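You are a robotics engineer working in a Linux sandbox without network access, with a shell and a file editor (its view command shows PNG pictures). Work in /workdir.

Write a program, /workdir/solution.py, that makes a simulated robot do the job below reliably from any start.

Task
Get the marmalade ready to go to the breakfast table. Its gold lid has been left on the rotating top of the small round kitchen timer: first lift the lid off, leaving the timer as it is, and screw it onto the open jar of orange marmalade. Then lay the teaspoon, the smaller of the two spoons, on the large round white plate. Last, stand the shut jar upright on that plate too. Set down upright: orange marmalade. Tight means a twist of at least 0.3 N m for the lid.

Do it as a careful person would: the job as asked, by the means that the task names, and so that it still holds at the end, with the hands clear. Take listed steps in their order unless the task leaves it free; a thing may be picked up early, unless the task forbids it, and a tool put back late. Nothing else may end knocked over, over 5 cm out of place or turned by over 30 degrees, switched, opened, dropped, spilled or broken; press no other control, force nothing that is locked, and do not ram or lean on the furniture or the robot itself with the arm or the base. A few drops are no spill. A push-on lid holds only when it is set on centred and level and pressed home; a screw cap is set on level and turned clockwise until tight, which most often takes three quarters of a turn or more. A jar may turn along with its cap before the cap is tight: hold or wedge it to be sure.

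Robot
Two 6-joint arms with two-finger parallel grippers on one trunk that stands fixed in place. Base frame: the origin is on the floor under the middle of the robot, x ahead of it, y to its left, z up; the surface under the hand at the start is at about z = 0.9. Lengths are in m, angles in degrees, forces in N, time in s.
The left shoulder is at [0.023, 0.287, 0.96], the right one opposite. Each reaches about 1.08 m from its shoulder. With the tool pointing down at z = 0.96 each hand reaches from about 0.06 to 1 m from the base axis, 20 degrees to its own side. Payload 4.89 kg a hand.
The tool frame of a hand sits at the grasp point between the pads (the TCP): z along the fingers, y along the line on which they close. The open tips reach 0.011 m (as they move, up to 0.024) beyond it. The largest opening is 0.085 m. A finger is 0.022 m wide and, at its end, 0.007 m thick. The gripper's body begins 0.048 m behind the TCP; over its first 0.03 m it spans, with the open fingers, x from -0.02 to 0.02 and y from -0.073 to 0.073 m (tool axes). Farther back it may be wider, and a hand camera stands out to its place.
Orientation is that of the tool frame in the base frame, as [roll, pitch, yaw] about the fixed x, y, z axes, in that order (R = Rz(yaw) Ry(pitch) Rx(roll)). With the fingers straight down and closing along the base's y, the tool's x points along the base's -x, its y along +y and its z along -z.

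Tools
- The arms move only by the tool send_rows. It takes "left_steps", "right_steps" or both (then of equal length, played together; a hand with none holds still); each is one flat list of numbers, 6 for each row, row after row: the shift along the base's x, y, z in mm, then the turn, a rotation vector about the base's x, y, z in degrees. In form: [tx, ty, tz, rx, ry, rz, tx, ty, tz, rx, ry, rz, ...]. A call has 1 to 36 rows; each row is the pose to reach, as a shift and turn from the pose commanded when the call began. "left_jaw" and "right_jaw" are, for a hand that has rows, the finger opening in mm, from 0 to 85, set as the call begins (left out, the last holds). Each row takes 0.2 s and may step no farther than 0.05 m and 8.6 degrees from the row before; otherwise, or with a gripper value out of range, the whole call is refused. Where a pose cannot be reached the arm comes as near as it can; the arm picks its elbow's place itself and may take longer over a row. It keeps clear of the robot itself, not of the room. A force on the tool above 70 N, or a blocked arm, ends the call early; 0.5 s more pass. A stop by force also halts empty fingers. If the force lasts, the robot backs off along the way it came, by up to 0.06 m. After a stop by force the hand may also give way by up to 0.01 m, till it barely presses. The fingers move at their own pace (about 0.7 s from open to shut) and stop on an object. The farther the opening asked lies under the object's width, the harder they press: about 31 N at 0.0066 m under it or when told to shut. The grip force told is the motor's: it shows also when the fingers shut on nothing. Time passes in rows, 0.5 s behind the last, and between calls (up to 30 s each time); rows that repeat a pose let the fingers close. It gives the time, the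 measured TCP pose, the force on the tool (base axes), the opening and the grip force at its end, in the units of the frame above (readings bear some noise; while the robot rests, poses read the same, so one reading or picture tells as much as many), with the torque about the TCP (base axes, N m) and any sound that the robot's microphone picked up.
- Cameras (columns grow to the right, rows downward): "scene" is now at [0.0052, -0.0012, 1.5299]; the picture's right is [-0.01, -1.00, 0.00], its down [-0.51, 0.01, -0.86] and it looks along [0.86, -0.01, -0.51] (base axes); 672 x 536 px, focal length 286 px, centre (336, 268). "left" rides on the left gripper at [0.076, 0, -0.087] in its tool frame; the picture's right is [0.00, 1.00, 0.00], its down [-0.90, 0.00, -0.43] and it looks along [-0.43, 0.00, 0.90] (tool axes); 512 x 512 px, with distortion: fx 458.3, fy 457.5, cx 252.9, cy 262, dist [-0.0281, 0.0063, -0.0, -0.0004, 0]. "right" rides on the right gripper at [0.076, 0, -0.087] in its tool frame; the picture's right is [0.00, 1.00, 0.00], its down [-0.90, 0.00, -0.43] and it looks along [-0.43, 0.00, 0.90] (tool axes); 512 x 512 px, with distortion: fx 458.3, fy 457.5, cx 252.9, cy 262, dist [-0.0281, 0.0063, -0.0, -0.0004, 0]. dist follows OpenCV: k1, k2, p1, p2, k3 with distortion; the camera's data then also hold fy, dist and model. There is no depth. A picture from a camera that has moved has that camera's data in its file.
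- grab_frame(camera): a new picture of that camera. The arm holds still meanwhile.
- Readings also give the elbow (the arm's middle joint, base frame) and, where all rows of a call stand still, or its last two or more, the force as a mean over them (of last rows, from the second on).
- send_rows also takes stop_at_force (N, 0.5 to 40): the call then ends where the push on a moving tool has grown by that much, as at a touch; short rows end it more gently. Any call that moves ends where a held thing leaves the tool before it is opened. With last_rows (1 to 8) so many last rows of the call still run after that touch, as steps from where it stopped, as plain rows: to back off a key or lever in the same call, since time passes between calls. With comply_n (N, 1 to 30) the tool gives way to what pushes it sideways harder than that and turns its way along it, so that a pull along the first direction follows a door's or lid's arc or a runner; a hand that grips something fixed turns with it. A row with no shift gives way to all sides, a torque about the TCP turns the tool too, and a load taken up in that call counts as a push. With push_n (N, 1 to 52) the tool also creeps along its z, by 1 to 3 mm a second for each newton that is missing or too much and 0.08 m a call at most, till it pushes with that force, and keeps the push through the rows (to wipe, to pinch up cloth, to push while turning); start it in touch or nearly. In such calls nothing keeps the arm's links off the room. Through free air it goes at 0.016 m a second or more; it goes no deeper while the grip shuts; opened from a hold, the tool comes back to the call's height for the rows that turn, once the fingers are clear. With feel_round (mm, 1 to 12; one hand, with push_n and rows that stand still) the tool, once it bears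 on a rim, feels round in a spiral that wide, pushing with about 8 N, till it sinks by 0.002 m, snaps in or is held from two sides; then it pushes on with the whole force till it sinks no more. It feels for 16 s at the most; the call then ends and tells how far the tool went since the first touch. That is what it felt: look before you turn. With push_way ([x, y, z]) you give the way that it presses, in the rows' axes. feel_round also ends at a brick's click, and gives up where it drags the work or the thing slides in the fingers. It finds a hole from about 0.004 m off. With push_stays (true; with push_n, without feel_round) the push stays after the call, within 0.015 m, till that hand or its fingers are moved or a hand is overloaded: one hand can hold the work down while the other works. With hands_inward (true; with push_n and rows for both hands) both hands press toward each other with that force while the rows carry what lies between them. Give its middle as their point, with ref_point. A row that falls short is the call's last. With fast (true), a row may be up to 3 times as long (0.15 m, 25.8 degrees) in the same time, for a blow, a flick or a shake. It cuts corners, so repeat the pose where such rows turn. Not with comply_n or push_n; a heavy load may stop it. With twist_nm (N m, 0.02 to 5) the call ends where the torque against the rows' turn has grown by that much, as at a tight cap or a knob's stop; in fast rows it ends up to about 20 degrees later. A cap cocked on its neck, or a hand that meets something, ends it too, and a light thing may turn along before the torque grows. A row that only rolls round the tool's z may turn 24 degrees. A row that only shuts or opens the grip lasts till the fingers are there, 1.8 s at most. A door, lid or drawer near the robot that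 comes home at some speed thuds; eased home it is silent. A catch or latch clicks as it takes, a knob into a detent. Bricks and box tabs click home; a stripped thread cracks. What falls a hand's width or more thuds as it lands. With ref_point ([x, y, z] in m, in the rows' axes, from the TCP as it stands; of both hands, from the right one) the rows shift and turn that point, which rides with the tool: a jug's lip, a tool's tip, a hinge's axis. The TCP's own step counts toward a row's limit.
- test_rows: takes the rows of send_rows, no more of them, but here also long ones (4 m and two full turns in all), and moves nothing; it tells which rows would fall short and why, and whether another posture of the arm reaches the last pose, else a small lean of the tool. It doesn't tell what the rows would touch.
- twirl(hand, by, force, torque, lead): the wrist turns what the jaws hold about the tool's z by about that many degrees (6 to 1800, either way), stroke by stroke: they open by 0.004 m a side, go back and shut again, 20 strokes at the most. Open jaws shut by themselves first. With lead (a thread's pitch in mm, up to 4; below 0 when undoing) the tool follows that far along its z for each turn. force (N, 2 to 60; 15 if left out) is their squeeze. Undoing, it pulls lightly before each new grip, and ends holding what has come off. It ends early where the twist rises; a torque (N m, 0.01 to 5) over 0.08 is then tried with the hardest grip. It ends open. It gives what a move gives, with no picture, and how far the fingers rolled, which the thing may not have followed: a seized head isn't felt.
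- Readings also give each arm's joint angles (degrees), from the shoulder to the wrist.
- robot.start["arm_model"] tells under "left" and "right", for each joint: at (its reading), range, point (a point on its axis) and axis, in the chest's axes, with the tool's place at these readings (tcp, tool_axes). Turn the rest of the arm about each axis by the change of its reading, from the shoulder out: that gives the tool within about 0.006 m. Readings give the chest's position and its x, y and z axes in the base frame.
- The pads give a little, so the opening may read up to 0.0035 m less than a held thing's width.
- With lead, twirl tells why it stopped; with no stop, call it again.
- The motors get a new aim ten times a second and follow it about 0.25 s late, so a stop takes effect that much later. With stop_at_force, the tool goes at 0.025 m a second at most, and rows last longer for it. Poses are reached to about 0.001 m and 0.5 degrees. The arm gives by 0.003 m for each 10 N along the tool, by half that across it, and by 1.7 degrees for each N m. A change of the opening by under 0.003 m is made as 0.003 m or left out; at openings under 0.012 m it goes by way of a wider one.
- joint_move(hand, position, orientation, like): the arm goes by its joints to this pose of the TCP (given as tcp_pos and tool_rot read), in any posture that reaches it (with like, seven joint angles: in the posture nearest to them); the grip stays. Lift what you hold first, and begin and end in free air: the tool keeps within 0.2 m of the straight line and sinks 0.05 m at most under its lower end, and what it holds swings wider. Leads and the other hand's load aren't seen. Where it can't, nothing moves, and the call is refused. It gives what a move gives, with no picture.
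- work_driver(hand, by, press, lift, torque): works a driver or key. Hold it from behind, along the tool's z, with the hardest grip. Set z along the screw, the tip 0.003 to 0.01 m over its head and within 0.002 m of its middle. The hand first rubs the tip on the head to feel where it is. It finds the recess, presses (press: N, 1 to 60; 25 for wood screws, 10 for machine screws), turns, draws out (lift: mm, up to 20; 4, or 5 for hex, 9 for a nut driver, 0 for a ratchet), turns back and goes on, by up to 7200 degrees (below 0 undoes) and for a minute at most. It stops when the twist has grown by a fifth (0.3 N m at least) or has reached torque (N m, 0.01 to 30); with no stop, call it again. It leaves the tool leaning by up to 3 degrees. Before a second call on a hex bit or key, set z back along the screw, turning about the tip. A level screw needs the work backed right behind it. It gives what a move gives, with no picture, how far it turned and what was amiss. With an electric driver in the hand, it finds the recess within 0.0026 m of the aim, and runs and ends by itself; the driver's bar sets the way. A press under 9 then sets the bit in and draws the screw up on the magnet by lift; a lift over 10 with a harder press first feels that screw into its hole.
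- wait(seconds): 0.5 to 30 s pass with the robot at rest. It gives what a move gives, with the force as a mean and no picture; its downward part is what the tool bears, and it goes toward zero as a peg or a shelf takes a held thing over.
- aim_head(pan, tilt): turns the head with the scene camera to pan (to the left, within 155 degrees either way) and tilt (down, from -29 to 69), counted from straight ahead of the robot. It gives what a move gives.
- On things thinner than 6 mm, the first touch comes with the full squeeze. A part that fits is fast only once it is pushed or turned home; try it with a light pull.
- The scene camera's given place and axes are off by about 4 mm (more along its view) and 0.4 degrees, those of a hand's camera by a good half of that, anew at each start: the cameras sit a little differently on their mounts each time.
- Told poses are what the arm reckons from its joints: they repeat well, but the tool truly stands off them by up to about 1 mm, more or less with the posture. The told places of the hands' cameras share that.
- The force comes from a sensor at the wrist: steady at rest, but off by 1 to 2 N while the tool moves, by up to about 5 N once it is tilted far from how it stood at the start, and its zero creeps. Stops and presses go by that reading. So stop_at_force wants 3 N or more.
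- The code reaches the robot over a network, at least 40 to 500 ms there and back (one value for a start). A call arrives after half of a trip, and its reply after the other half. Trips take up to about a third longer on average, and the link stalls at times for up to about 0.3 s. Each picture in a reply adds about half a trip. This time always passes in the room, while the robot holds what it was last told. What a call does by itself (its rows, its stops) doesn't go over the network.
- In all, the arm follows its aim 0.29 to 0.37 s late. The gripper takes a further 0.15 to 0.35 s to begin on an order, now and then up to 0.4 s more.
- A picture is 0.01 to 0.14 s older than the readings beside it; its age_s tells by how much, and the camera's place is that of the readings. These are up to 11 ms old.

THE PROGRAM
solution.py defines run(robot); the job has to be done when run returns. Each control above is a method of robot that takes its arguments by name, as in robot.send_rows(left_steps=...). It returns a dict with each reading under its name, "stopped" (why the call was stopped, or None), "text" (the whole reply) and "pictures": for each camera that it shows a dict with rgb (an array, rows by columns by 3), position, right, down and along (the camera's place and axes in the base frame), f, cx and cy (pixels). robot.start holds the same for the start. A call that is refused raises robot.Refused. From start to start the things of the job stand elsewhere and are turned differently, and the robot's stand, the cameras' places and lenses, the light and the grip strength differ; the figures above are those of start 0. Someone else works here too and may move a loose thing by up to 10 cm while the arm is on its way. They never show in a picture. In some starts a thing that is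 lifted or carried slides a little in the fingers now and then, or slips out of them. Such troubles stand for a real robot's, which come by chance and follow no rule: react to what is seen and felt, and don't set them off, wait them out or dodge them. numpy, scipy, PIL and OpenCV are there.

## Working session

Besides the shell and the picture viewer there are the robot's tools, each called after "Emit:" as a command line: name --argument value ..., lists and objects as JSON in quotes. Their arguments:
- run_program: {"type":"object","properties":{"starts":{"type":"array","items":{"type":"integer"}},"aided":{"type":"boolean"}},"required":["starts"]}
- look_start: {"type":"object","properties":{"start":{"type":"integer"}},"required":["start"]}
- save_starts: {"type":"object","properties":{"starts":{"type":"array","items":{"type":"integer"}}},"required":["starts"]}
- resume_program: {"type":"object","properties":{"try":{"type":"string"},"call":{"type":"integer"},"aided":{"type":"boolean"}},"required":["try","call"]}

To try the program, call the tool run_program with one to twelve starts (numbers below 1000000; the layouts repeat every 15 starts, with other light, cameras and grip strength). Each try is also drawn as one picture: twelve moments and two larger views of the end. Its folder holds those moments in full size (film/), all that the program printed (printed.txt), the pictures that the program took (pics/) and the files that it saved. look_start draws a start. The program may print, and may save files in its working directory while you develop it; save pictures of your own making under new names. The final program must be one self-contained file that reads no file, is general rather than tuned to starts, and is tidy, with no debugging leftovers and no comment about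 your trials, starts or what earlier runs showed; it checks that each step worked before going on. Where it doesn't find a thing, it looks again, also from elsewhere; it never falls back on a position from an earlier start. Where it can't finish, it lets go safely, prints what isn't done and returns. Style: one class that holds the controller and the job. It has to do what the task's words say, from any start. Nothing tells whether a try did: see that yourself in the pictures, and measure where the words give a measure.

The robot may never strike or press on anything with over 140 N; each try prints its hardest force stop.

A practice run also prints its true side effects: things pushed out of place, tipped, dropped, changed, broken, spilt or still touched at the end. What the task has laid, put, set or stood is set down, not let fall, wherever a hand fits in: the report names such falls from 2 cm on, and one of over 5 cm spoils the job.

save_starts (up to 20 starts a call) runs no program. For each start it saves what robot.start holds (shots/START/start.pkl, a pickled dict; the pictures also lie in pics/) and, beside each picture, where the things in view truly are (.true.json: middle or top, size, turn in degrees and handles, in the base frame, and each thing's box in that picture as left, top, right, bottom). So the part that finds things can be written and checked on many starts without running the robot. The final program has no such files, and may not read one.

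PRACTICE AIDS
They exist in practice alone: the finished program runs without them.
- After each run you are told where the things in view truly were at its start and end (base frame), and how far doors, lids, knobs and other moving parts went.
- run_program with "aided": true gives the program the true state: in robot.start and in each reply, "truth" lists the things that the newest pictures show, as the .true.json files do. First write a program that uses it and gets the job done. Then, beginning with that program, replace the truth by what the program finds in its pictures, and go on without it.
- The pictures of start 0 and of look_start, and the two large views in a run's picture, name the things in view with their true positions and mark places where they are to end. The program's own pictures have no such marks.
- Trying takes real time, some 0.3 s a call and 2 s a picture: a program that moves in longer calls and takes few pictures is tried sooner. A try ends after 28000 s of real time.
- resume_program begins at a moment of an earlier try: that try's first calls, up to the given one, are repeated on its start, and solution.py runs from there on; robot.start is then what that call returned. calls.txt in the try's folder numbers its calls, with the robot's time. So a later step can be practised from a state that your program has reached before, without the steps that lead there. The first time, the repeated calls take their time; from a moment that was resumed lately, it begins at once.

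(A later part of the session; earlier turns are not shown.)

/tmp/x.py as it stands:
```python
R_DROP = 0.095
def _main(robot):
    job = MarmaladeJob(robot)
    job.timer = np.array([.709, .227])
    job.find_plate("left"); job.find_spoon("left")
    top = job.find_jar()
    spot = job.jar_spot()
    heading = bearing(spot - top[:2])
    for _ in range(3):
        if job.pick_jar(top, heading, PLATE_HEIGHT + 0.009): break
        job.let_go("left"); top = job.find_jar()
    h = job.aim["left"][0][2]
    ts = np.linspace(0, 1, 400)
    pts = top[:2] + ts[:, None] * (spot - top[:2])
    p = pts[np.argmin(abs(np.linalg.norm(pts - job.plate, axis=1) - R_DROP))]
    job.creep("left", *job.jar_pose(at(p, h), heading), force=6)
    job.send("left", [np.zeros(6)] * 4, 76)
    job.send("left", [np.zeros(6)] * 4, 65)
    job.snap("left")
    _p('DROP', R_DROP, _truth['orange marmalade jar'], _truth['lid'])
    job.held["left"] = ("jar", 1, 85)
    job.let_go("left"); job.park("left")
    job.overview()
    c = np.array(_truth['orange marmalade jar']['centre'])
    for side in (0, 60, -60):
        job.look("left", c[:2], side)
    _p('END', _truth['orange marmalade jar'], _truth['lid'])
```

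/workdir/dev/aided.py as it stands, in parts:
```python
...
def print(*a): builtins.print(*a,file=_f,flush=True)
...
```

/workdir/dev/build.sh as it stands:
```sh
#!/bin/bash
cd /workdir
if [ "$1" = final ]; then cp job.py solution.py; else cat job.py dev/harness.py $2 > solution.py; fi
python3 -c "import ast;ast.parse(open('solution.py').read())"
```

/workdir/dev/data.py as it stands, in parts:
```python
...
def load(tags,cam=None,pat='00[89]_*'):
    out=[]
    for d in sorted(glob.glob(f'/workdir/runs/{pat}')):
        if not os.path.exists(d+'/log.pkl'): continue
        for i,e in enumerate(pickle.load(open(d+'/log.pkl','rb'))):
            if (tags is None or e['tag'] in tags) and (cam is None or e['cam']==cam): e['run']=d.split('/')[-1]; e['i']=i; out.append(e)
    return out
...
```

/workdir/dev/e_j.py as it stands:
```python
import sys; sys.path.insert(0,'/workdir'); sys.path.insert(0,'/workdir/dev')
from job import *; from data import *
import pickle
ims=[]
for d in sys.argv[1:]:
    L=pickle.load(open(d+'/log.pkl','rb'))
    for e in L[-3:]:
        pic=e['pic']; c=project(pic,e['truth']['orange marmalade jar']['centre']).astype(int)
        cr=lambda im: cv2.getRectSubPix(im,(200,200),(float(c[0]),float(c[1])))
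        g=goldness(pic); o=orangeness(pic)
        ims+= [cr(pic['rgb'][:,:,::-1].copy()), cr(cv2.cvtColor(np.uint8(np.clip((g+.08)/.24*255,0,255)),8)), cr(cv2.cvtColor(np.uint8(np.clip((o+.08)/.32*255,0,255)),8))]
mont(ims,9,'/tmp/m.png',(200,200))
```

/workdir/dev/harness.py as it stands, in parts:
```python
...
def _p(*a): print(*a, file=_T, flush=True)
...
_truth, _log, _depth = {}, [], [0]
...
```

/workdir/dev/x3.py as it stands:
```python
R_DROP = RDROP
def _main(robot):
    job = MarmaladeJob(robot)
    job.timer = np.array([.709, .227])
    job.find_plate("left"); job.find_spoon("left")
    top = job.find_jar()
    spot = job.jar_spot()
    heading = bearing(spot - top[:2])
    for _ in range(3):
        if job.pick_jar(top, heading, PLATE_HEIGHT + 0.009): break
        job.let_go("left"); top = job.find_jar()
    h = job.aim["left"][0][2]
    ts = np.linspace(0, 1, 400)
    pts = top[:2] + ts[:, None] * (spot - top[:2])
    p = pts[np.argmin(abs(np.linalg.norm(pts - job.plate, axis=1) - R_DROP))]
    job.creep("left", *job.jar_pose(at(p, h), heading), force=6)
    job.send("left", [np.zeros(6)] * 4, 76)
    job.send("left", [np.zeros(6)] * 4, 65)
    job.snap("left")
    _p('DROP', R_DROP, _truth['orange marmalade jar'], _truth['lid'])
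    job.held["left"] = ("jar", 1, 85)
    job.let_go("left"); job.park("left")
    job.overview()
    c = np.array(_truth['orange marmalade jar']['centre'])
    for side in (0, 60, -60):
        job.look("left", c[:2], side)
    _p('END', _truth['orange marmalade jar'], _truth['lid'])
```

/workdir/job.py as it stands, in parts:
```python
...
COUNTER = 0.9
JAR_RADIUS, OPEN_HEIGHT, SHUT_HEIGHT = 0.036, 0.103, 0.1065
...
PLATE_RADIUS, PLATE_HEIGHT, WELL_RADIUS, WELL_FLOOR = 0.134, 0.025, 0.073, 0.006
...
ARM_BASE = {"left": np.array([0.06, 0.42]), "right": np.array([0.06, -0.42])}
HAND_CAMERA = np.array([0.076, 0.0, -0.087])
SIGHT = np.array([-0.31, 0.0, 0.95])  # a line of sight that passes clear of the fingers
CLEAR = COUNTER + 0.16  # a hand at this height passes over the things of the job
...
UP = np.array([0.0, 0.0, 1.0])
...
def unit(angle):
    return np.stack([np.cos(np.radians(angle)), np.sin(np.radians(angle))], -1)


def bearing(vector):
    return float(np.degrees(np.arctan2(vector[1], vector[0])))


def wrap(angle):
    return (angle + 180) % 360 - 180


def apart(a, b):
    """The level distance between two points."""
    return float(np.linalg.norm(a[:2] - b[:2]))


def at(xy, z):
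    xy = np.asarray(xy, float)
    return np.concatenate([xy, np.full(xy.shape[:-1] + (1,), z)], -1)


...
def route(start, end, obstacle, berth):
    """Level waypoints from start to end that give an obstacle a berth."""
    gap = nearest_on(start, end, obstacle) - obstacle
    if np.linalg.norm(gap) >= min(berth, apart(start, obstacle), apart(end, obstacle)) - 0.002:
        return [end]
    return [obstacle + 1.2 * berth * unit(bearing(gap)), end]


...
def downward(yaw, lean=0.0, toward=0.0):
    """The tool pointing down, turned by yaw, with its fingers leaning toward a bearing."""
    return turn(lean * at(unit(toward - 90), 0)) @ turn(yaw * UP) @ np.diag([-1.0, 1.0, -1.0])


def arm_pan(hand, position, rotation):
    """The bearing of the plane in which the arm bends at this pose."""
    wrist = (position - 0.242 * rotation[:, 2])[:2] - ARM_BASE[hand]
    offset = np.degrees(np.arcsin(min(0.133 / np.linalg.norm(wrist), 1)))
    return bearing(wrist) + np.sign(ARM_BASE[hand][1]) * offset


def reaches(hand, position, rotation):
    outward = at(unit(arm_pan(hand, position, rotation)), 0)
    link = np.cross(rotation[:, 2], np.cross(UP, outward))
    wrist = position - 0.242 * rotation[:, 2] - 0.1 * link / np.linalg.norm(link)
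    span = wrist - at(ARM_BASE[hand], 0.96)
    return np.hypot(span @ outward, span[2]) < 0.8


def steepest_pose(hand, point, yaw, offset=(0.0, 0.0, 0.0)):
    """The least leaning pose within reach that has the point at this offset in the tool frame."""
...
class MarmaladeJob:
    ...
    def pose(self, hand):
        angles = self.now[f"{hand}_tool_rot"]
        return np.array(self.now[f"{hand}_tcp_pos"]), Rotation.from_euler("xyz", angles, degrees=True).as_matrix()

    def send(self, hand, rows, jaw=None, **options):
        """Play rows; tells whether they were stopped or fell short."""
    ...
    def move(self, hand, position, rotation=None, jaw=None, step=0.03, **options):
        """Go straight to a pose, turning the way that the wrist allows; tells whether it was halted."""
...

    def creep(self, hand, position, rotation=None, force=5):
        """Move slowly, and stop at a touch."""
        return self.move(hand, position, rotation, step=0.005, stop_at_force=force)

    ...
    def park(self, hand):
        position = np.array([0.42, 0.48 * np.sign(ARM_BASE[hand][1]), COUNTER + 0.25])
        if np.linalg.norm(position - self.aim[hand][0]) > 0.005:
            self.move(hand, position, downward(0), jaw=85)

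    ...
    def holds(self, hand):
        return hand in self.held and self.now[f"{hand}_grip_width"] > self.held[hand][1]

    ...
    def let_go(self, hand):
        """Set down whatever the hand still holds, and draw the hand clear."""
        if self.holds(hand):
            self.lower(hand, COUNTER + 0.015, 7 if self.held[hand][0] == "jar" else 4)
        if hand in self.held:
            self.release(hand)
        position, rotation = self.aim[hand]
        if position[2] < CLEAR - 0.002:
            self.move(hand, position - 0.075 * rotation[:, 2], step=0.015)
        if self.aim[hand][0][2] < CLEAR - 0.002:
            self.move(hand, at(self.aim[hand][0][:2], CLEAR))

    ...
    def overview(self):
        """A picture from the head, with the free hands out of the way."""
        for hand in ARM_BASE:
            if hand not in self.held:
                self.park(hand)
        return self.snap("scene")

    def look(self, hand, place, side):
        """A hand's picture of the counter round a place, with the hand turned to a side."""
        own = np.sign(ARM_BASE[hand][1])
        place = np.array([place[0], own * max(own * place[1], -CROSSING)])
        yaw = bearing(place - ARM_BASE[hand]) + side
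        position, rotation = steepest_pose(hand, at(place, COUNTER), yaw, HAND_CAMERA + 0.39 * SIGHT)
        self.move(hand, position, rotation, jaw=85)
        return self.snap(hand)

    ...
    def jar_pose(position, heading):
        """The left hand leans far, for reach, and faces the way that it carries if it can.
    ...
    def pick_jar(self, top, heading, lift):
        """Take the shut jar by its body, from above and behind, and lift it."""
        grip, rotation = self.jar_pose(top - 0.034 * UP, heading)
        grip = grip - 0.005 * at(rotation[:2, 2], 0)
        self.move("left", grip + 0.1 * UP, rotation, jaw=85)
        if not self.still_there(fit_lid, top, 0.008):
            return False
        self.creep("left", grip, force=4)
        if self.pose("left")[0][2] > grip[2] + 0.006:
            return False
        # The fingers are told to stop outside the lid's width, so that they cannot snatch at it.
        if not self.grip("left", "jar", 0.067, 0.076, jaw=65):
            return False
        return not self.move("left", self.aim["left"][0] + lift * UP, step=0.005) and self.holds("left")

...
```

Emit:
resume_program --try "015_start47" --call 115 --aided true

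```text
start 47: the program ran to its end; ended at 493 s after 98 calls; force stops 0; side effects: none; picture: runs/021_start47/film.png
truly, at the start (base frame, m): orange marmalade jar middle [0.576, -0.028, 0.951], turned -76.0 degrees; teaspoon middle [0.632, -0.275, 0.907], turned -179.0 degrees; dinner plate middle [0.85, 0.01, 0.912], turned -90.0 degrees; kitchen timer middle [0.709, 0.227, 0.917], turned 62.0 degrees; lid middle [0.709, 0.227, 0.964], turned 62.0 degrees; dial middle [0.709, 0.227, 0.948], turned to 0.0 degrees (shut 0.0, open 355.0); tumbler middle [0.7, -0.52, 0.946], turned -90.0 degrees; mug middle [0.84, -0.32, 0.947], turned -125.0 degrees
truly, at the end (base frame, m): orange marmalade jar middle [0.585, -0.029, 0.951], turned -62.0 degrees; dinner plate middle [0.85, 0.01, 0.912], turned -90.0 degrees; lid middle [0.585, -0.029, 1.0], turned 173.0 degrees; tumbler middle [0.7, -0.52, 0.946], turned -90.0 degrees; cutlery drawer middle [0.709, 0.2, 0.754], slid to 0.0 (shut 0.0, open 0.4); mug middle [0.84, -0.32, 0.947], turned -125.0 degrees
truly, parts that move: dial turns from 0 (shut) to 355 (open) degrees: 0 at the start, 0 to 0 on the way, 0 at the end; kettle lid turns from 0 (shut) to 82 (open) degrees: -0 at the start, -0 to -0 on the way, -0 at the end; kettle switch turns from 0 (shut) to 14 (open) degrees: 0 at the start, 0 to 0 on the way, 0 at the end; cutlery drawer slides from 0 (shut) to 400 (open) mm: 0 at the start, 0 to 0 on the way, 0 at the end
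```

```bash
cd /workdir; grep TEST runs/021_start47/trace.txt
```

```text
TEST -0.003 False [-0.2, -1.3, 0.1] (0.0717, 21.2, 0.973, 2.6, [0.15, -0.04, 0.05]) ok 0.0717 20.6 [0.4, -1.4, -5.0] [0.577, -0.031, 0.985]
TEST 0.003 False [-0.4, -1.6, 0.0] (0.071, 20.8, 0.973, 2.7, [0.17, -0.07, 0.06]) ok 0.071 20.3 [0.1, -1.3, -5.4] [0.577, -0.028, 0.984]
TEST -0.003 False [-0.2, -1.1, -0.2] (0.0717, 20.5, 0.9733, 3.0, [0.13, -0.02, 0.11]) ok 0.0717 21.1 [-0.4, -1.1, -5.1] [0.578, -0.032, 0.984]
TEST 0.003 False [0.0, -1.4, 0.2] (0.0717, 20.4, 0.9733, 2.6, [0.11, -0.07, 0.02]) ok 0.071 20.0 [-0.1, -1.1, -5.2] [0.577, -0.028, 0.983]
TEST -0.005 False [0.3, -1.3, -0.3] (0.071, 21.0, 0.9728, 1.8, [0.21, -0.08, 0.11]) ok 0.071 20.4 [-0.3, -1.4, -5.2] [0.58, -0.032, 0.985]
TEST 0.005 False [0.1, -1.4, -0.3] (0.0691, 21.3, 0.9733, 2.4, [0.12, -0.09, 0.07]) slip 0.0653 0.0 [0.2, -1.1, -0.7] [0.582, -0.028, 0.951]
TEST -0.003 False [0.1, -1.4, -0.4] (0.0707, 20.6, 0.9732, 2.6, [0.15, -0.05, 0.07]) ok 0.0707 20.4 [0.2, -1.5, -5.5] [0.583, -0.031, 0.985]
TEST 0.003 False [0.1, -1.1, -0.1] (0.0707, 21.1, 0.9732, 2.2, [0.15, -0.06, 0.1]) ok 0.0707 20.8 [0.0, -1.0, -5.1] [0.583, -0.028, 0.985]
TEST -0.003 False [0.1, -0.8, -0.1] (0.0701, 20.4, 0.973, 2.6, [0.35, -0.07, 0.03]) ok 0.0701 20.9 [-0.1, -1.4, -5.0] [0.584, -0.031, 0.985]
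TEST 0.003 False [-0.1, -1.4, 0.3] (0.0701, 20.5, 0.9731, 2.8, [-0.08, -0.09, 0.04]) ok 0.0701 20.5 [-0.2, -1.1, -5.3] [0.584, -0.028, 0.985]
TEST -0.005 False [-0.1, -1.2, 0.5] (0.0691, 20.5, 0.9732, 3.3, [0.11, 0.02, 0.06]) ok 0.0691 19.8 [0.1, -1.2, -4.9] [0.586, -0.033, 0.984]
TEST 0.005 False [-0.4, -1.0, 0.1] (0.0694, 21.5, 0.9732, 3.5, [0.09, -0.01, 0.03]) ok 0.0694 20.9 [-0.4, -1.0, -5.1] [0.586, -0.028, 0.985]
```

```bash
cd /workdir
python3 - <<'E'
import pickle
s=pickle.load(open('/workdir/shots/0/start.pkl','rb'))
print([j['range'] for j in s['arm_model']['left']['joints']] if 'joints' in s['arm_model']['left'] else s['arm_model']['left'])
E
python3 dev/e_j.py runs/016_start47 runs/018_start47 runs/017_start47
```

```text
{'at': [15.45, 5.86, 0.0, 84.4, 90.35, 89.95, 15.41], 'range': [[-170.0, 170.0], [-95.0, 112.0], [0.0, 0.0], [2.0, 164.0], [-66.0, 273.0], [-170.0, 170.0], [-175.0, 175.0]], 'point': [[0.06, 0.42, 0.0], [0.0232, 0.287, 0.0], [0.0232, 0.287, 0.0], [0.1, 0.4017, 0.4228], [0.4778, 0.2973, 0.421], [0.444, 0.1749, 0.421], [0.5405, 0.1481, 0.3212]], 'axis': [[0.0, 0.0, -1.0], [0.2663, 0.9639, 0.0], [0.0, 0.0, 0.0], [0.2663, 0.9639, 0.0], [-0.2663, -0.9639, 0.0], [0.9639, -0.2663, 0.0016], [-0.0013, 0.0012, 1.0]], 'slides': [False, False, False, False, False, False, False], 'tcp': [0.5407, 0.1479, 0.1791], 'tool_axes': [[-1.0, 0.0007, -0.0013], [0.0007, 1.0, -0.0012], [0.0013, -0.0012, -1.0]]}
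```

View /tmp/m.png

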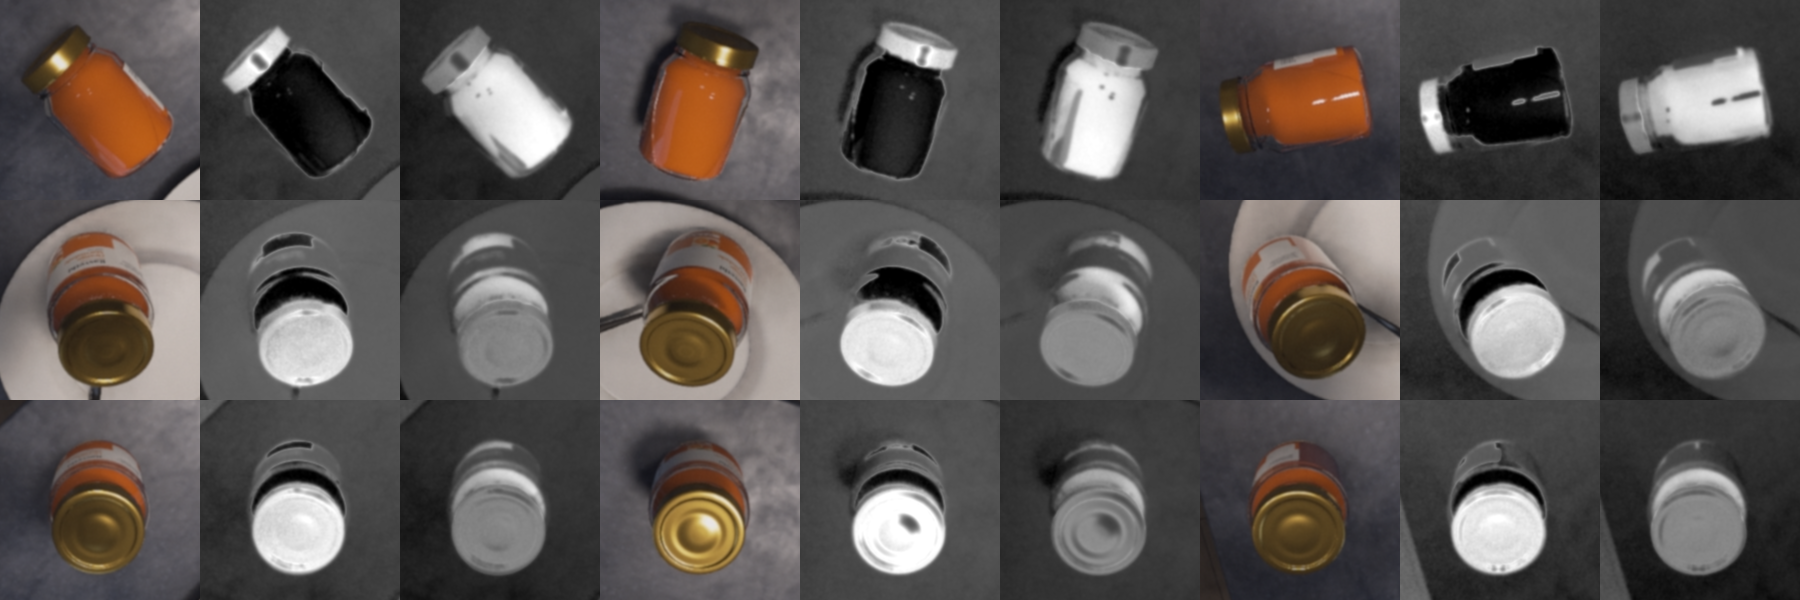

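```bash
cd /workdir; cat > dev/right.py <<'E'
def swing(start, end):
    """The least rotation that takes one direction to another."""
    return Rotation.align_vectors([end], [start])[0].as_matrix()


def handy(position, rotation):
    """Whether the left hand can take this pose over the counter with its fingers at both sides of the jar."""
    return (rotation[2, 2] < -0.6 and abs(rotation[2, 1]) < 0.3 and reaches("left", position, rotation)
            and abs(wrap(bearing(rotation[:, 1]) - 90) - arm_pan("left", position, rotation)) < 165)


def right_jar(self, top, axis):
    """Stand a tilted or lying jar where it stood at first.

    If no grip allows that, lay it there crosswise to the arm, from where it can be stood up.
    """
    home = at(self.mouth[:2], CLEAR - 0.05)
    across = at(unit(bearing(home[:2] - ARM_BASE["left"]) + 90), 0)
    plans = []
    for end_axis in (UP, across, -across):
        for yaw in range(0, 360, 10):
            for slant in range(-120, 121, 5):
                depth = np.interp(abs(slant), [45, 90], [0.034, 0.055])
                grip, taken = top - depth * axis, swing(UP, axis) @ downward(yaw, slant, yaw)
                end = swing(axis, end_axis) @ taken
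                if handy(grip, taken) and handy(home, end):
                    merit = end_axis[2] + 0.3 * axis @ end_axis - abs(taken[2, 1]) - abs(abs(slant) - 40) / 200
                    plans.append((merit, grip, taken, end, end_axis, depth, yaw, slant))
    _, grip, taken, end, end_axis, depth, yaw, slant = max(plans, key=lambda plan: plan[0])
    _p('PLAN', np.round(axis, 2), end_axis, yaw, slant)

    def drop(direction):
        return (SHUT_HEIGHT - depth) * direction[2] + JAR_RADIUS * np.hypot(*direction[:2])

    before = grip - 0.09 * taken[:, 2]
    self.move("left", at(before[:2], CLEAR + 0.03), taken, jaw=85)
    if self.creep("left", before) or self.creep("left", grip, force=4) and self.pose("left")[0][2] > grip[2] + 0.006:
        return
    if not self.grip("left", "jar", 0.067, 0.076, jaw=65):
        return
    level = COUNTER + PLATE_HEIGHT + 0.009
    if self.move("left", at(grip[:2], max(level + drop(axis), grip[2] + 0.015)), step=0.005):
        return
    for point in route(grip[:2], home[:2], self.timer, 0.12):
        if not self.holds("left") or self.creep("left", at(point, self.aim["left"][0][2]), force=6):
            return
    self.move("left", at(home[:2], level + drop(end_axis)), end, step=0.003)
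MarmaladeJob.right_jar = right_jar

def true_pose():
    c, l = np.array(_truth['orange marmalade jar']['centre']), np.array(_truth['lid']['centre'])
    a = (l - c) / np.linalg.norm(l - c)
    if _truth['lid'].get('tilt', 0) == 0: a = UP.copy()
    return l + 0.007 * a, a

def views(job):
    job.overview()
    top, a = true_pose()
    p = (top - 0.05 * a)[:2] + np.random.uniform(-.015, .015, 2)
    for side in (0, 70, -70): job.look("left", p, side)

def drop_at(job, r):
    for _ in range(4):
        top, a = true_pose()
        spot = job.plate + np.random.uniform(-.03, .03, 2)
        heading = bearing(spot - top[:2])
        if job.pick_jar(top, heading, PLATE_HEIGHT + 0.009): break
        job.let_go("left")
    h = job.aim["left"][0][2]
    pts = top[:2] + np.linspace(0, 1, 400)[:, None] * (spot - top[:2])
    p = pts[np.argmin(abs(np.linalg.norm(pts - job.plate, axis=1) - r))]
    job.creep("left", *job.jar_pose(at(p, h), heading), force=6)
    job.send("left", [np.zeros(6)] * 6, 76)
    job.held["left"] = ("jar", 1, 85)
    job.let_go("left")

def _main(robot):
    job = MarmaladeJob(robot)
    job.overview()
    job.timer = np.array(_truth['kitchen timer']['centre'][:2])
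    job.plate = np.array(_truth['dinner plate']['centre'][:2])
    job.mouth = np.array(_truth['orange marmalade jar']['centre'])
    for r in RS:
        job.plate = np.array(_truth['dinner plate']['centre'][:2])
        drop_at(job, r)
        views(job)
        _p('DROPPED', r, true_pose(), _truth['lid']['tilt'])
        for _ in range(3):
            top, a = true_pose()
            if a[2] > 0.999 and apart(top, job.plate) > 0.17: break
            job.right_jar(top, a)
            job.let_go("left")
            views(job)
            _p('RIGHTED', true_pose(), _truth['lid']['tilt'])
        else: return
E
(echo "RS=[0.125,0.15,0.11,0.14,0.07]"; cat dev/right.py) > /tmp/x.py; dev/build.sh dev /tmp/x.py
```

```text
(no output)
```

Emit:
resume_program --try "015_start47" --call 115 --aided true

```text
start 47: the program ran to its end; ended at 708 s after 161 calls; force stops 0; side effects: jam tipped; picture: runs/022_start47/film.png
truly, at the start (base frame, m): orange marmalade jar middle [0.576, -0.028, 0.951], turned -76.0 degrees; teaspoon middle [0.632, -0.275, 0.907], turned -179.0 degrees; dinner plate middle [0.85, 0.01, 0.912], turned -90.0 degrees; kitchen timer middle [0.709, 0.227, 0.917], turned 62.0 degrees; lid middle [0.709, 0.227, 0.964], turned 62.0 degrees; dial middle [0.709, 0.227, 0.948], turned to 0.0 degrees (shut 0.0, open 355.0); tumbler middle [0.7, -0.52, 0.946], turned -90.0 degrees; mug middle [0.84, -0.32, 0.947], turned -125.0 degrees
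truly, at the end (base frame, m): orange marmalade jar middle [0.856, -0.027, 0.941], turned -111.0 degrees; teaspoon middle [0.863, 0.018, 0.913], turned 139.0 degrees; dinner plate middle [0.85, 0.01, 0.912], turned -90.0 degrees; lid middle [0.901, -0.045, 0.941], turned 68.0 degrees; dial middle [0.709, 0.227, 0.948], turned to 0.0 degrees (shut 0.0, open 355.0); tumbler middle [0.7, -0.52, 0.946], turned -90.0 degrees; mug middle [0.84, -0.32, 0.947], turned -125.0 degrees; kettle lid middle [1.101, -0.223, 1.115], turned to -0.0 degrees (shut 0.0, open 82.0); cereal bowl middle [0.915, 0.265, 0.934], turned -90.0 degrees; kettle switch middle [1.003, -0.275, 0.938], turned to 0.0 degrees (shut 0.0, open 14.0); teapot lid middle [1.131, 0.146, 1.029], turned -78.0 degrees; kettle middle [1.1, -0.251, 1.014], turned -90.0 degrees
truly, parts that move: dial turns from 0 (shut) to 355 (open) degrees: 0 at the start, 0 to 0 on the way, 0 at the end; kettle lid turns from 0 (shut) to 82 (open) degrees: -0 at the start, -0 to -0 on the way, -0 at the end; kettle switch turns from 0 (shut) to 14 (open) degrees: 0 at the start, 0 to 0 on the way, 0 at the end; cutlery drawer slides from 0 (shut) to 400 (open) mm: 0 at the start, 0 to 0 on the way, 0 at the end
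```

```bash
cd /workdir; grep -E "DROPPED|PLAN|RIGHTED|STOP|short" runs/022_start47/trace.txt | cut -c1-200
```

```text
DROPPED 0.125 (array([ 0.74803095, -0.01485272,  1.0289221 ]), array([0.14727869, 0.02103981, 0.98887123])) 8
PLAN [0.15 0.02 0.99] [0. 0. 1.] 190 -40
    #28 t348.0 left {'stop_at_force': 7} tcp [0.5763, -0.0276, 0.9724] w 0.071 F [-0.6, -1.7, -2.7] Mz 0.09 STOP stopped in row 20 (left hand): TOUCH 
RIGHTED (array([ 0.577, -0.028,  1.007]), array([0., 0., 1.])) 0
DROPPED 0.15 (array([ 0.58682751, -0.10630157,  0.936     ]), array([-0.88178464, -0.47165225,  0.        ])) 90
PLAN [-0.88 -0.47  0.  ] [0. 0. 1.] 30 -40
    #64 t450.7 left {'stop_at_force': 6} tcp [0.5989, -0.0643, 0.9729] w 0.0643 F [-0.3, -2.4, 1.0] Mz 0.03 STOP stopped in row 7 (left hand): the held thing left the tool 
RIGHTED (array([ 0.54679918, -0.10224805,  0.936     ]), array([-0.88583154, -0.46400699,  0.        ])) 90
PLAN [-0.89 -0.46  0.  ] [0. 0. 1.] 30 -40
    #84 t510.9 left {'stop_at_force': 7} tcp [0.5767, -0.0275, 0.9817] w 0.0691 F [0.5, 0.2, -2.5] Mz 0.04 STOP stopped in row 16 (left hand): TOUCH 
RIGHTED (array([ 0.553, -0.04 ,  1.007]), array([0., 0., 1.])) 0
    #112 t586.6 left {'left_jaw': 85} tcp [0.7701, -0.0108, 1.1699] w 0.0851 F [-0.1, -0.8, 0.5] Mz -0.01  ['left hand out of reach, approached as far as the arm can: row 7 (row 7: joint 3 at its end 
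DROPPED 0.11 (array([ 0.9005483, -0.0434738,  0.942    ]), array([ 0.93547209, -0.35340057,  0.        ])) 90
PLAN [ 0.94 -0.35  0.  ] [0.65559884 0.75510937 0.        ] 340 100
    #118 t603.0 left {} tcp [0.8492, -0.024, 0.971] w 0.0659 F [-0.2, 0.6, 0.9] Mz -0.02 STOP stopped in row 8 (left hand): the held thing left the tool 
    #128 t626.4 left {'left_jaw': 85} tcp [0.7851, 0.0035, 1.1708] w 0.0851 F [0.0, -1.0, 0.5] Mz 0.0  ['left hand out of reach, approached as far as the arm can: row 6 (row 6: joint 3 at its end (1 i
RIGHTED (array([ 0.9045483, -0.0444738,  0.941    ]), array([ 0.93547209, -0.35340057,  0.        ])) 90
PLAN [ 0.94 -0.35  0.  ] [0.65559884 0.75510937 0.        ] 340 100
    #130 t628.6 left {'left_jaw': 85} tcp [0.799, -0.0027, 1.1449] w 0.0851 F [0.1, -0.4, 0.4] Mz -0.01  ['left hand out of reach, approached as far as the arm can: row 2 (row 2: joint 3 at its end (1
    #134 t643.2 left {'stop_at_force': 7} tcp [0.8535, -0.0247, 0.9419] w 0.0787 F [1.4, -1.2, 1.5] Mz -0.08 STOP stopped in row 5 (left hand): TOUCH 
    #144 t666.9 left {'left_jaw': 85} tcp [0.77, 0.0056, 1.1731] w 0.0851 F [-0.2, -0.9, 0.2] Mz -0.01  ['left hand out of reach, approached as far as the arm can: row 7 (row 7: joint 3 at its end (1 
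RIGHTED (array([ 0.90365511, -0.04117014,  0.941     ]), array([ 0.95072984, -0.3100206 ,  0.        ])) 90
PLAN [ 0.95 -0.31  0.  ] [0.65559884 0.75510937 0.        ] 340 100
    #150 t684.1 left {} tcp [0.8515, -0.0238, 0.9707] w 0.0659 F [2.4, -0.6, 1.9] Mz -0.05 STOP stopped in row 8 (left hand): the held thing left the tool 
    #160 t707.6 left {'left_jaw': 85} tcp [0.7747, -0.0147, 1.1702] w 0.0848 F [-0.1, -1.0, 0.5] Mz -0.01  ['left hand out of reach, approached as far as the arm can: row 6 (row 6: joint 3 at its end 
RIGHTED (array([ 0.90749934, -0.04759973,  0.941     ]), array([ 0.92847669, -0.37139068,  0.        ])) 90
```

```bash
cd /workdir; awk '/DROPPED 0.11/{f=1} f' runs/022_start47/trace.txt | cut -c1-170 | grep -v "out of reach"; sed -n '/DROPPED 0.15/,/DROPPED 0.11/p' runs/022_start47/trace.txt | cut -c1-170 | head -24
```

```text
DROPPED 0.11 (array([ 0.9005483, -0.0434738,  0.942    ]), array([ 0.93547209, -0.35340057,  0.        ])) 90
PLAN [ 0.94 -0.35  0.  ] [0.65559884 0.75510937 0.        ] 340 100
    #117 t600.9 left {'left_jaw': 65} tcp [0.8488, -0.0242, 0.9427] w 0.0707 F [-0.2, -1.0, 0.3] Mz 0.02  
      truth orange marmalade jar [0.853, -0.025, 0.941] yaw -111.0 tilt 90
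      truth lid [0.898, -0.042, 0.941] yaw 69.0 tilt 90
    #118 t603.0 left {} tcp [0.8492, -0.024, 0.971] w 0.0659 F [-0.2, 0.6, 0.9] Mz -0.02 STOP stopped in row 8 (left hand): the held thing left the tool 
    #119 t604.6 left {'left_jaw': 85} tcp [0.8492, -0.0239, 0.9709] w 0.0851 F [0.0, -0.7, 0.5] Mz -0.02  
RIGHTED (array([ 0.9045483, -0.0444738,  0.941    ]), array([ 0.93547209, -0.35340057,  0.        ])) 90
PLAN [ 0.94 -0.35  0.  ] [0.65559884 0.75510937 0.        ] 340 100
      truth lid [0.897, -0.04, 0.941] yaw 71.0 tilt 90
    #133 t641.4 left {'left_jaw': 65} tcp [0.8535, -0.0247, 0.9419] w 0.0794 F [2.5, -0.6, 3.0] Mz -0.06  
    #134 t643.2 left {'stop_at_force': 7} tcp [0.8535, -0.0247, 0.9419] w 0.0787 F [1.4, -1.2, 1.5] Mz -0.08 STOP stopped in row 5 (left hand): TOUCH 
    #135 t644.7 left {'left_jaw': 85} tcp [0.8532, -0.0247, 0.9417] w 0.0851 F [-0.3, -0.7, 0.2] Mz 0.0  
RIGHTED (array([ 0.90365511, -0.04117014,  0.941     ]), array([ 0.95072984, -0.3100206 ,  0.        ])) 90
PLAN [ 0.95 -0.31  0.  ] [0.65559884 0.75510937 0.        ] 340 100
    #149 t681.3 left {'left_jaw': 65} tcp [0.8512, -0.0242, 0.9407] w 0.0694 F [-0.1, -0.5, 0.8] Mz -0.01  
      truth orange marmalade jar [0.856, -0.027, 0.941] yaw -111.0 tilt 90
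      truth lid [0.901, -0.045, 0.941] yaw 68.0 tilt 90
    #150 t684.1 left {} tcp [0.8515, -0.0238, 0.9707] w 0.0659 F [2.4, -0.6, 1.9] Mz -0.05 STOP stopped in row 8 (left hand): the held thing left the tool 
    #151 t685.6 left {'left_jaw': 85} tcp [0.8512, -0.0237, 0.9707] w 0.0848 F [0.1, -0.7, 0.3] Mz -0.02  
RIGHTED (array([ 0.90749934, -0.04759973,  0.941     ]), array([ 0.92847669, -0.37139068,  0.        ])) 90
DROPPED 0.15 (array([ 0.58682751, -0.10630157,  0.936     ]), array([-0.88178464, -0.47165225,  0.        ])) 90
PLAN [-0.88 -0.47  0.  ] [0. 0. 1.] 30 -40
    #62 t444.8 left {'left_jaw': 65} tcp [0.6165, -0.0901, 0.9358] w 0.0701 F [-0.8, -0.6, 0.1] Mz 0.05  
      truth orange marmalade jar [0.634, -0.081, 0.96] yaw -71.0 tilt 53
      truth lid [0.6, -0.098, 0.989] yaw 145.0 tilt 53
      truth orange marmalade jar [0.593, -0.073, 0.935] yaw -62.0 tilt 90
      truth lid [0.551, -0.095, 0.936] yaw 119.0 tilt 90
    #64 t450.7 left {'stop_at_force': 6} tcp [0.5989, -0.0643, 0.9729] w 0.0643 F [-0.3, -2.4, 1.0] Mz 0.03 STOP stopped in row 7 (left hand): the held thing left the too
      truth orange marmalade jar [0.595, -0.076, 0.936] yaw -62.0 tilt 90
      truth lid [0.553, -0.099, 0.936] yaw 119.0 tilt 90
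    #65 t452.2 left {'left_jaw': 85} tcp [0.599, -0.0644, 0.9729] w 0.0851 F [-0.6, -1.2, 0.2] Mz 0.03  
RIGHTED (array([ 0.54679918, -0.10224805,  0.936     ]), array([-0.88583154, -0.46400699,  0.        ])) 90
PLAN [-0.89 -0.46  0.  ] [0. 0. 1.] 30 -40
    #80 t496.6 left {'left_jaw': 65} tcp [0.5774, -0.0859, 0.9356] w 0.0701 F [-1.2, -0.9, 0.6] Mz 0.07  
      truth orange marmalade jar [0.596, -0.077, 0.966] yaw -67.0 tilt 80
      truth lid [0.553, -0.098, 0.975] yaw 124.0 tilt 80
      truth orange marmalade jar [0.594, -0.019, 0.964] yaw -69.0 tilt 70
      truth lid [0.553, -0.038, 0.98] yaw 132.0 tilt 70
      truth orange marmalade jar [0.571, -0.031, 0.982] yaw -74.0 tilt 20
      truth lid [0.585, -0.022, 1.027] yaw 158.0 tilt 20
      truth orange marmalade jar [0.571, -0.031, 0.957] yaw -74.0 tilt 21
      truth lid [0.586, -0.022, 1.002] yaw 158.0 tilt 21
    #84 t510.9 left {'stop_at_force': 7} tcp [0.5767, -0.0275, 0.9817] w 0.0691 F [0.5, 0.2, -2.5] Mz 0.04 STOP stopped in row 16 (left hand): TOUCH 
      truth orange marmalade jar [0.553, -0.04, 0.951] yaw -75.0 tilt 0
```

View /workdir/runs/022_start47/film.png

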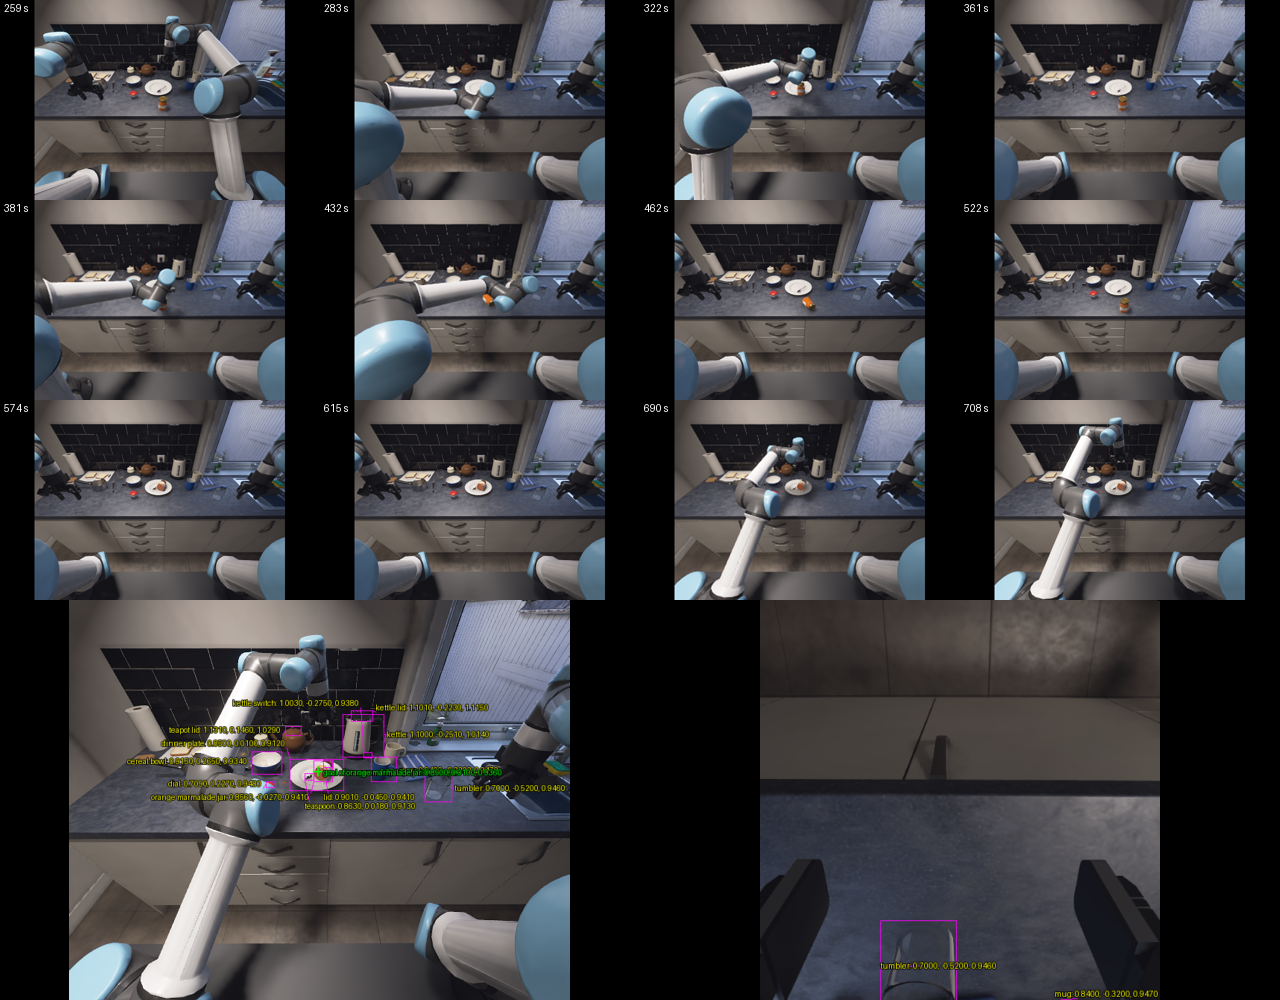

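```bash
cd /workdir; python3 - <<'E'
import pickle,glob
for d in sorted(glob.glob('runs/015_*')):
    L=pickle.load(open(d+'/log.pkl','rb'))
    s=set()
    for e in L:
        n=e['now']
        if n['left_grasp_force']>3: s.add(('L',round(n['left_grip_width'],3),round(n['left_grasp_force'])))
        if n['right_grasp_force']>3: s.add(('R',round(n['right_grip_width'],2),round(n['right_grasp_force'])))
    print(d[-7:],sorted(s))
E
grep -n "" runs/015_start53/trace.txt | grep -E "spoon_step" 
```

```text
start45 [('R', 0.01, 41), ('R', 0.07, 41), ('R', 0.07, 42)]
start47 [('L', 0.072, 21), ('R', 0.01, 20), ('R', 0.07, 20), ('R', 0.07, 21)]
start50 [('L', 0.071, 16), ('R', 0.01, 27), ('R', 0.07, 27), ('R', 0.07, 28)]
start53 [('L', 0.071, 27), ('R', 0.01, 37), ('R', 0.01, 38), ('R', 0.07, 38), ('R', 0.07, 39)]
start57 [('L', 0.07, 16), ('R', 0.01, 26), ('R', 0.01, 27), ('R', 0.07, 27), ('R', 0.07, 28)]
start58 [('L', 0.072, 22), ('R', 0.01, 21), ('R', 0.07, 22), ('R', 0.07, 23)]
start61 [('L', 0.071, 18), ('L', 0.071, 19), ('R', 0.01, 23), ('R', 0.07, 22), ('R', 0.07, 23)]
start63 [('L', 0.071, 21), ('L', 0.071, 22), ('R', 0.01, 21), ('R', 0.07, 21), ('R', 0.07, 22)]
start66 [('L', 0.069, 24), ('R', 0.0, 36), ('R', 0.01, 40), ('R', 0.07, 41), ('R', 0.07, 42)]
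start70 [('L', 0.07, 19), ('L', 0.07, 20), ('R', 0.01, 24), ('R', 0.07, 24), ('R', 0.07, 25)]
start71 [('L', 0.07, 22), ('L', 0.07, 23), ('R', 0.01, 37), ('R', 0.07, 38)]
start74 [('L', 0.069, 22), ('R', 0.01, 36), ('R', 0.01, 37), ('R', 0.07, 36), ('R', 0.07, 37)]
44:#96 pic25 spoon_step -> False
70:#123 pic34 spoon_step -> False
79:#132 pic38 spoon_step -> True
```

```bash
cd /workdir; grep -E "#130 |#112 " runs/022_start47/trace.txt | cut -c1-900; grep -c "short" runs/01[345]_*/trace.txt | grep -v ":0"; grep -h "short" runs/01[345]_*/trace.txt | cut -c1-330 | head
```

```text
    #112 t586.6 left {'left_jaw': 85} tcp [0.7701, -0.0108, 1.1699] w 0.0851 F [-0.1, -0.8, 0.5] Mz -0.01  ['left hand out of reach, approached as far as the arm can: row 7 (row 7: joint 3 at its end (1 is at the shoulder); short by 0.004 m and 7.0 degrees)']
    #130 t628.6 left {'left_jaw': 85} tcp [0.799, -0.0027, 1.1449] w 0.0851 F [0.1, -0.4, 0.4] Mz -0.01  ['left hand out of reach, approached as far as the arm can: row 2 (row 2: joint 3 at its end (1 is at the shoulder); short by 0.01 m and 3.0 degrees)']
runs/013_start14/trace.txt:1
runs/014_start27/trace.txt:1
runs/014_start44/trace.txt:1
runs/015_start45/trace.txt:1
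runs/015_start47/trace.txt:1
runs/015_start53/trace.txt:1
runs/015_start57/trace.txt:1
runs/015_start66/trace.txt:1
runs/015_start74/trace.txt:1
    #131 t287.6 right {} tcp [0.8353, -0.0102, 1.0503] w 0.0299 F [0.2, 0.1, -1.4] Mz 0.01  ['right hand out of reach, approached as far as the arm can: row 2 (row 2: joint 3 at its end (1 is at the shoulder); short by 0.01 m and 0.0 degrees)']
    #104 t259.5 right {} tcp [0.8165, -0.0132, 1.0513] w 0.03 F [1.0, -0.8, -0.3] Mz -0.02  ['right hand out of reach, approached as far as the arm can: row 2 (row 2: joint 3 at its end (1 is at the shoulder); short by 0.01 m and 0.0 degrees)']
    #106 t237.8 right {} tcp [0.834, -0.0057, 1.0498] w 0.0299 F [0.1, 0.4, 0.1] Mz -0.02  ['right hand out of reach, approached as far as the arm can: row 2 (row 2: joint 3 at its end (1 is at the shoulder); short by 0.01 m and 0.0 degrees)']
    #229 t575.0 left {'left_jaw': 85} tcp [0.4786, -0.3258, 1.1649] w 0.0853 F [23.6, 15.9, 3.5] Mz 0.39  ['left hand out of reach, approached as far as the arm can: row 21 (row 21: the arm would meet the other arm; short by 0.018 m and 1.0 degrees)']
    #108 t246.1 right {} tcp [0.8259, -0.0321, 1.0516] w 0.0301 F [0.9, 0.1, -0.9] Mz 0.02  ['right hand out of reach, approached as far as the arm can: row 2 (row 2: joint 3 at its end (1 is at the shoulder); short by 0.009 m and 0.0 degrees)']
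    #125 t261.4 right {} tcp [0.8232, 0.0146, 1.0507] w 0.0299 F [1.0, -0.4, -0.4] Mz 0.03  ['right hand out of reach, approached as far as the arm can: row 2 (row 2: joint 3 at its end (1 is at the shoulder); short by 0.01 m and 0.0 degrees)']
    #106 t240.2 right {} tcp [0.8141, -0.004, 1.0452] w 0.0301 F [0.2, 0.1, -0.3] Mz 0.01  ['right hand out of reach, approached as far as the arm can: row 2 (row 2: joint 3 at its end (1 is at the shoulder); short by 0.015 m and 0.0 degrees)']
    #142 t349.5 right {} tcp [0.8253, -0.032, 1.0532] w 0.0299 F [-0.4, 0.5, -0.3] Mz -0.01  ['right hand out of reach, approached as far as the arm can: row 2 (row 2: joint 3 at its end (1 is at the shoulder); short by 0.007 m and 0.0 degrees)']
    #106 t244.0 right {} tcp [0.8327, -0.0069, 1.0341] w 0.03 F [0.2, 0.5, -0.7] Mz -0.01  ['right hand out of reach, approached as far as the arm can: row 2 (row 2: joint 3 at its end (1 is at the shoulder); short by 0.026 m and 0.0 degrees)']
```

```bash
cd /workdir; python3 - <<'E'
s=open('job.py').read()
s=s.replace('''    def creep(self, hand,''','''    def travel(self, hand, position, rotation, jaw=85):
        """Move through free air, by way of the parking place if the straight way is out of reach."""
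        if self.move(hand, position, rotation, jaw) and not self.now["stopped"]:
            self.park(hand)
            self.move(hand, position, rotation, jaw)

    def creep(self, hand,''')
s=s.replace('''            self.move(hand, position - 0.075 * rotation[:, 2], step=0.015)
''','''            back = (position[2] - CLEAR) / rotation[2, 2] if rotation[2, 2] < -0.6 else 0
            self.move(hand, position - max(back, 0.075) * rotation[:, 2], step=0.015)
''')
s=s.replace('''        position, rotation = steepest_pose(hand, at(place, COUNTER), yaw, HAND_CAMERA + 0.39 * SIGHT)
        self.move(hand, position, rotation, jaw=85)
''','''        self.travel(hand, *steepest_pose(hand, at(place, COUNTER), yaw, HAND_CAMERA + 0.39 * SIGHT))
''')
s=s.replace('''        self.move("left", grip + 0.1 * UP, rotation, jaw=85)
''','''        self.travel("left", grip + 0.1 * UP, rotation)
''')
s=s.replace("jaw=65","jaw=62")
open('job.py','w').write(s)
s=open('dev/right.py').read()
a=s.index('def handy'); b=s.index('MarmaladeJob.right_jar')
s=s[:a]+'''def handy(position, rotation):
    """Whether the left hand can take this pose at the jar with its camera and wrist clear of the counter."""
    camera = position + rotation @ HAND_CAMERA
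    twist = wrap(bearing(rotation[:, 1]) - 90) - arm_pan("left", position, rotation)
    return (rotation[2, 2] < -0.45 and abs(rotation[2, 1]) < 0.3 and camera[2] > COUNTER + 0.065
            and abs(twist) < 165 and reaches("left", position, rotation))


def righting_plan(top, axis, home):
    across = at(unit(bearing(home - ARM_BASE["left"]) + 90), 0)
    tilt, plans = swing(UP, axis), []
    for end_axis in (UP, across, -across):
        change = swing(axis, end_axis)
        for slant in (-120, -105, -90, -75, -60, -40, -20, 20, 40, 60, 75, 90, 105, 120) :
            depth = 0.034 if abs(slant) < 50 else 0.058
            if (depth < 0.04) != (axis[2] > 0.7): continue
            height = (SHUT_HEIGHT - depth) if end_axis[2] else JAR_RADIUS
            for yaw in range(0, 360, 10):
                taken = tilt @ downward(yaw, slant, yaw)
                grip, end = top - depth * axis - 0.006 * taken[:, 2], change @ taken
                if handy(grip, taken) and handy(at(home, COUNTER + height), end):
                    merit = 3 * end_axis[2] + 0.3 * axis @ end_axis - abs(taken[2, 1]) - abs(abs(slant) - 40) / 200 - abs(wrap(yaw)) / 1000
                    plans.append((merit, grip, taken, end, end_axis, depth, height, yaw, slant))
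    return max(plans, key=lambda plan: plan[0])


def right_jar(self, top, axis):
    home = self.mouth[:2]
    _, grip, taken, end, end_axis, depth, height, yaw, slant = righting_plan(top, axis, home)
    _p('PLAN', np.round(axis, 2), end_axis, yaw, slant)
    before = grip - 0.09 * taken[:, 2]
    self.travel("left", at(before[:2], CLEAR + 0.03), taken)
    if self.creep("left", before, taken) or self.creep("left", grip, force=4) and self.pose("left")[0][2] > grip[2] + 0.006:
        return
    if not self.grip("left", "jar", 0.067, 0.076, jaw=62):
        return
    _p('GRIP', self.now['left_grip_width'], self.now['left_grasp_force'])
    level = COUNTER + PLATE_HEIGHT + 0.009
    bottom = top[2] - SHUT_HEIGHT * axis[2] - JAR_RADIUS * np.hypot(*axis[:2])
    if self.move("left", grip + max(level - bottom, 0.015) * UP, step=0.005):
        return
    for point in route(grip[:2], home, self.timer, 0.12):
        if not self.holds("left") or self.creep("left", at(point, self.aim["left"][0][2]), force=6):
            return
    self.move("left", at(home, level + height), end, step=0.003)
'''+s[b:]
open('dev/right.py','w').write(s)
E
(echo "RS=[0.11,0.15,0.12,0.14,0.07]"; cat dev/right.py) > /tmp/x.py; dev/build.sh dev /tmp/x.py
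```

```text
(no output)
```

Emit:
resume_program --try "015_start53" --call 132 --aided true

```text
start 53: the program ran to its end; ended at 586 s after 133 calls; force stops 0; side effects: jam/cap on the floor; jam broken; spilled 206 ml or g; jam was dropped, not set down; something was spilt; orange marmalade jar was let fall 6095 cm into its place; picture: runs/023_start53/film.png
truly, at the start (base frame, m): orange marmalade jar middle [0.585, 0.029, 0.951], turned -118.0 degrees; teaspoon middle [0.697, -0.206, 0.907], turned 119.0 degrees; dinner plate middle [0.85, 0.06, 0.912], turned -90.0 degrees; kitchen timer middle [0.756, 0.274, 0.917], turned 95.0 degrees; lid middle [0.756, 0.274, 0.964], turned 95.0 degrees; dial middle [0.756, 0.274, 0.948], turned to 0.0 degrees (shut 0.0, open 355.0); mug middle [0.84, -0.27, 0.947], turned -125.0 degrees; tumbler middle [0.7, -0.47, 0.946], turned -90.0 degrees
truly, at the end (base frame, m): orange marmalade jar middle [8.15, -8.788, -59.996], turned -79.0 degrees; teaspoon middle [0.861, 0.033, 0.919], turned 115.0 degrees; dinner plate middle [0.85, 0.06, 0.912], turned -90.0 degrees; kitchen timer middle [0.756, 0.274, 0.917], turned 95.0 degrees; dial middle [0.756, 0.274, 0.948], turned to 0.0 degrees (shut 0.0, open 355.0); tumbler middle [0.7, -0.47, 0.946], turned -90.0 degrees
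truly, parts that move: dial turns from 0 (shut) to 355 (open) degrees: 0 at the start, 0 to 0 on the way, 0 at the end; cutlery drawer slides from 0 (shut) to 400 (open) mm: 0 at the start, 0 to 0 on the way, 0 at the end; utensil drawer slides from 0 (shut) to 400 (open) mm: 0 at the start, 0 to 0 on the way, 0 at the end; kettle lid turns from 0 (shut) to 82 (open) degrees: -0 at the start, -0 to -0 on the way, -0 at the end; kettle switch turns from 0 (shut) to 14 (open) degrees: 0 at the start, 0 to 0 on the way, 0 at the end
```

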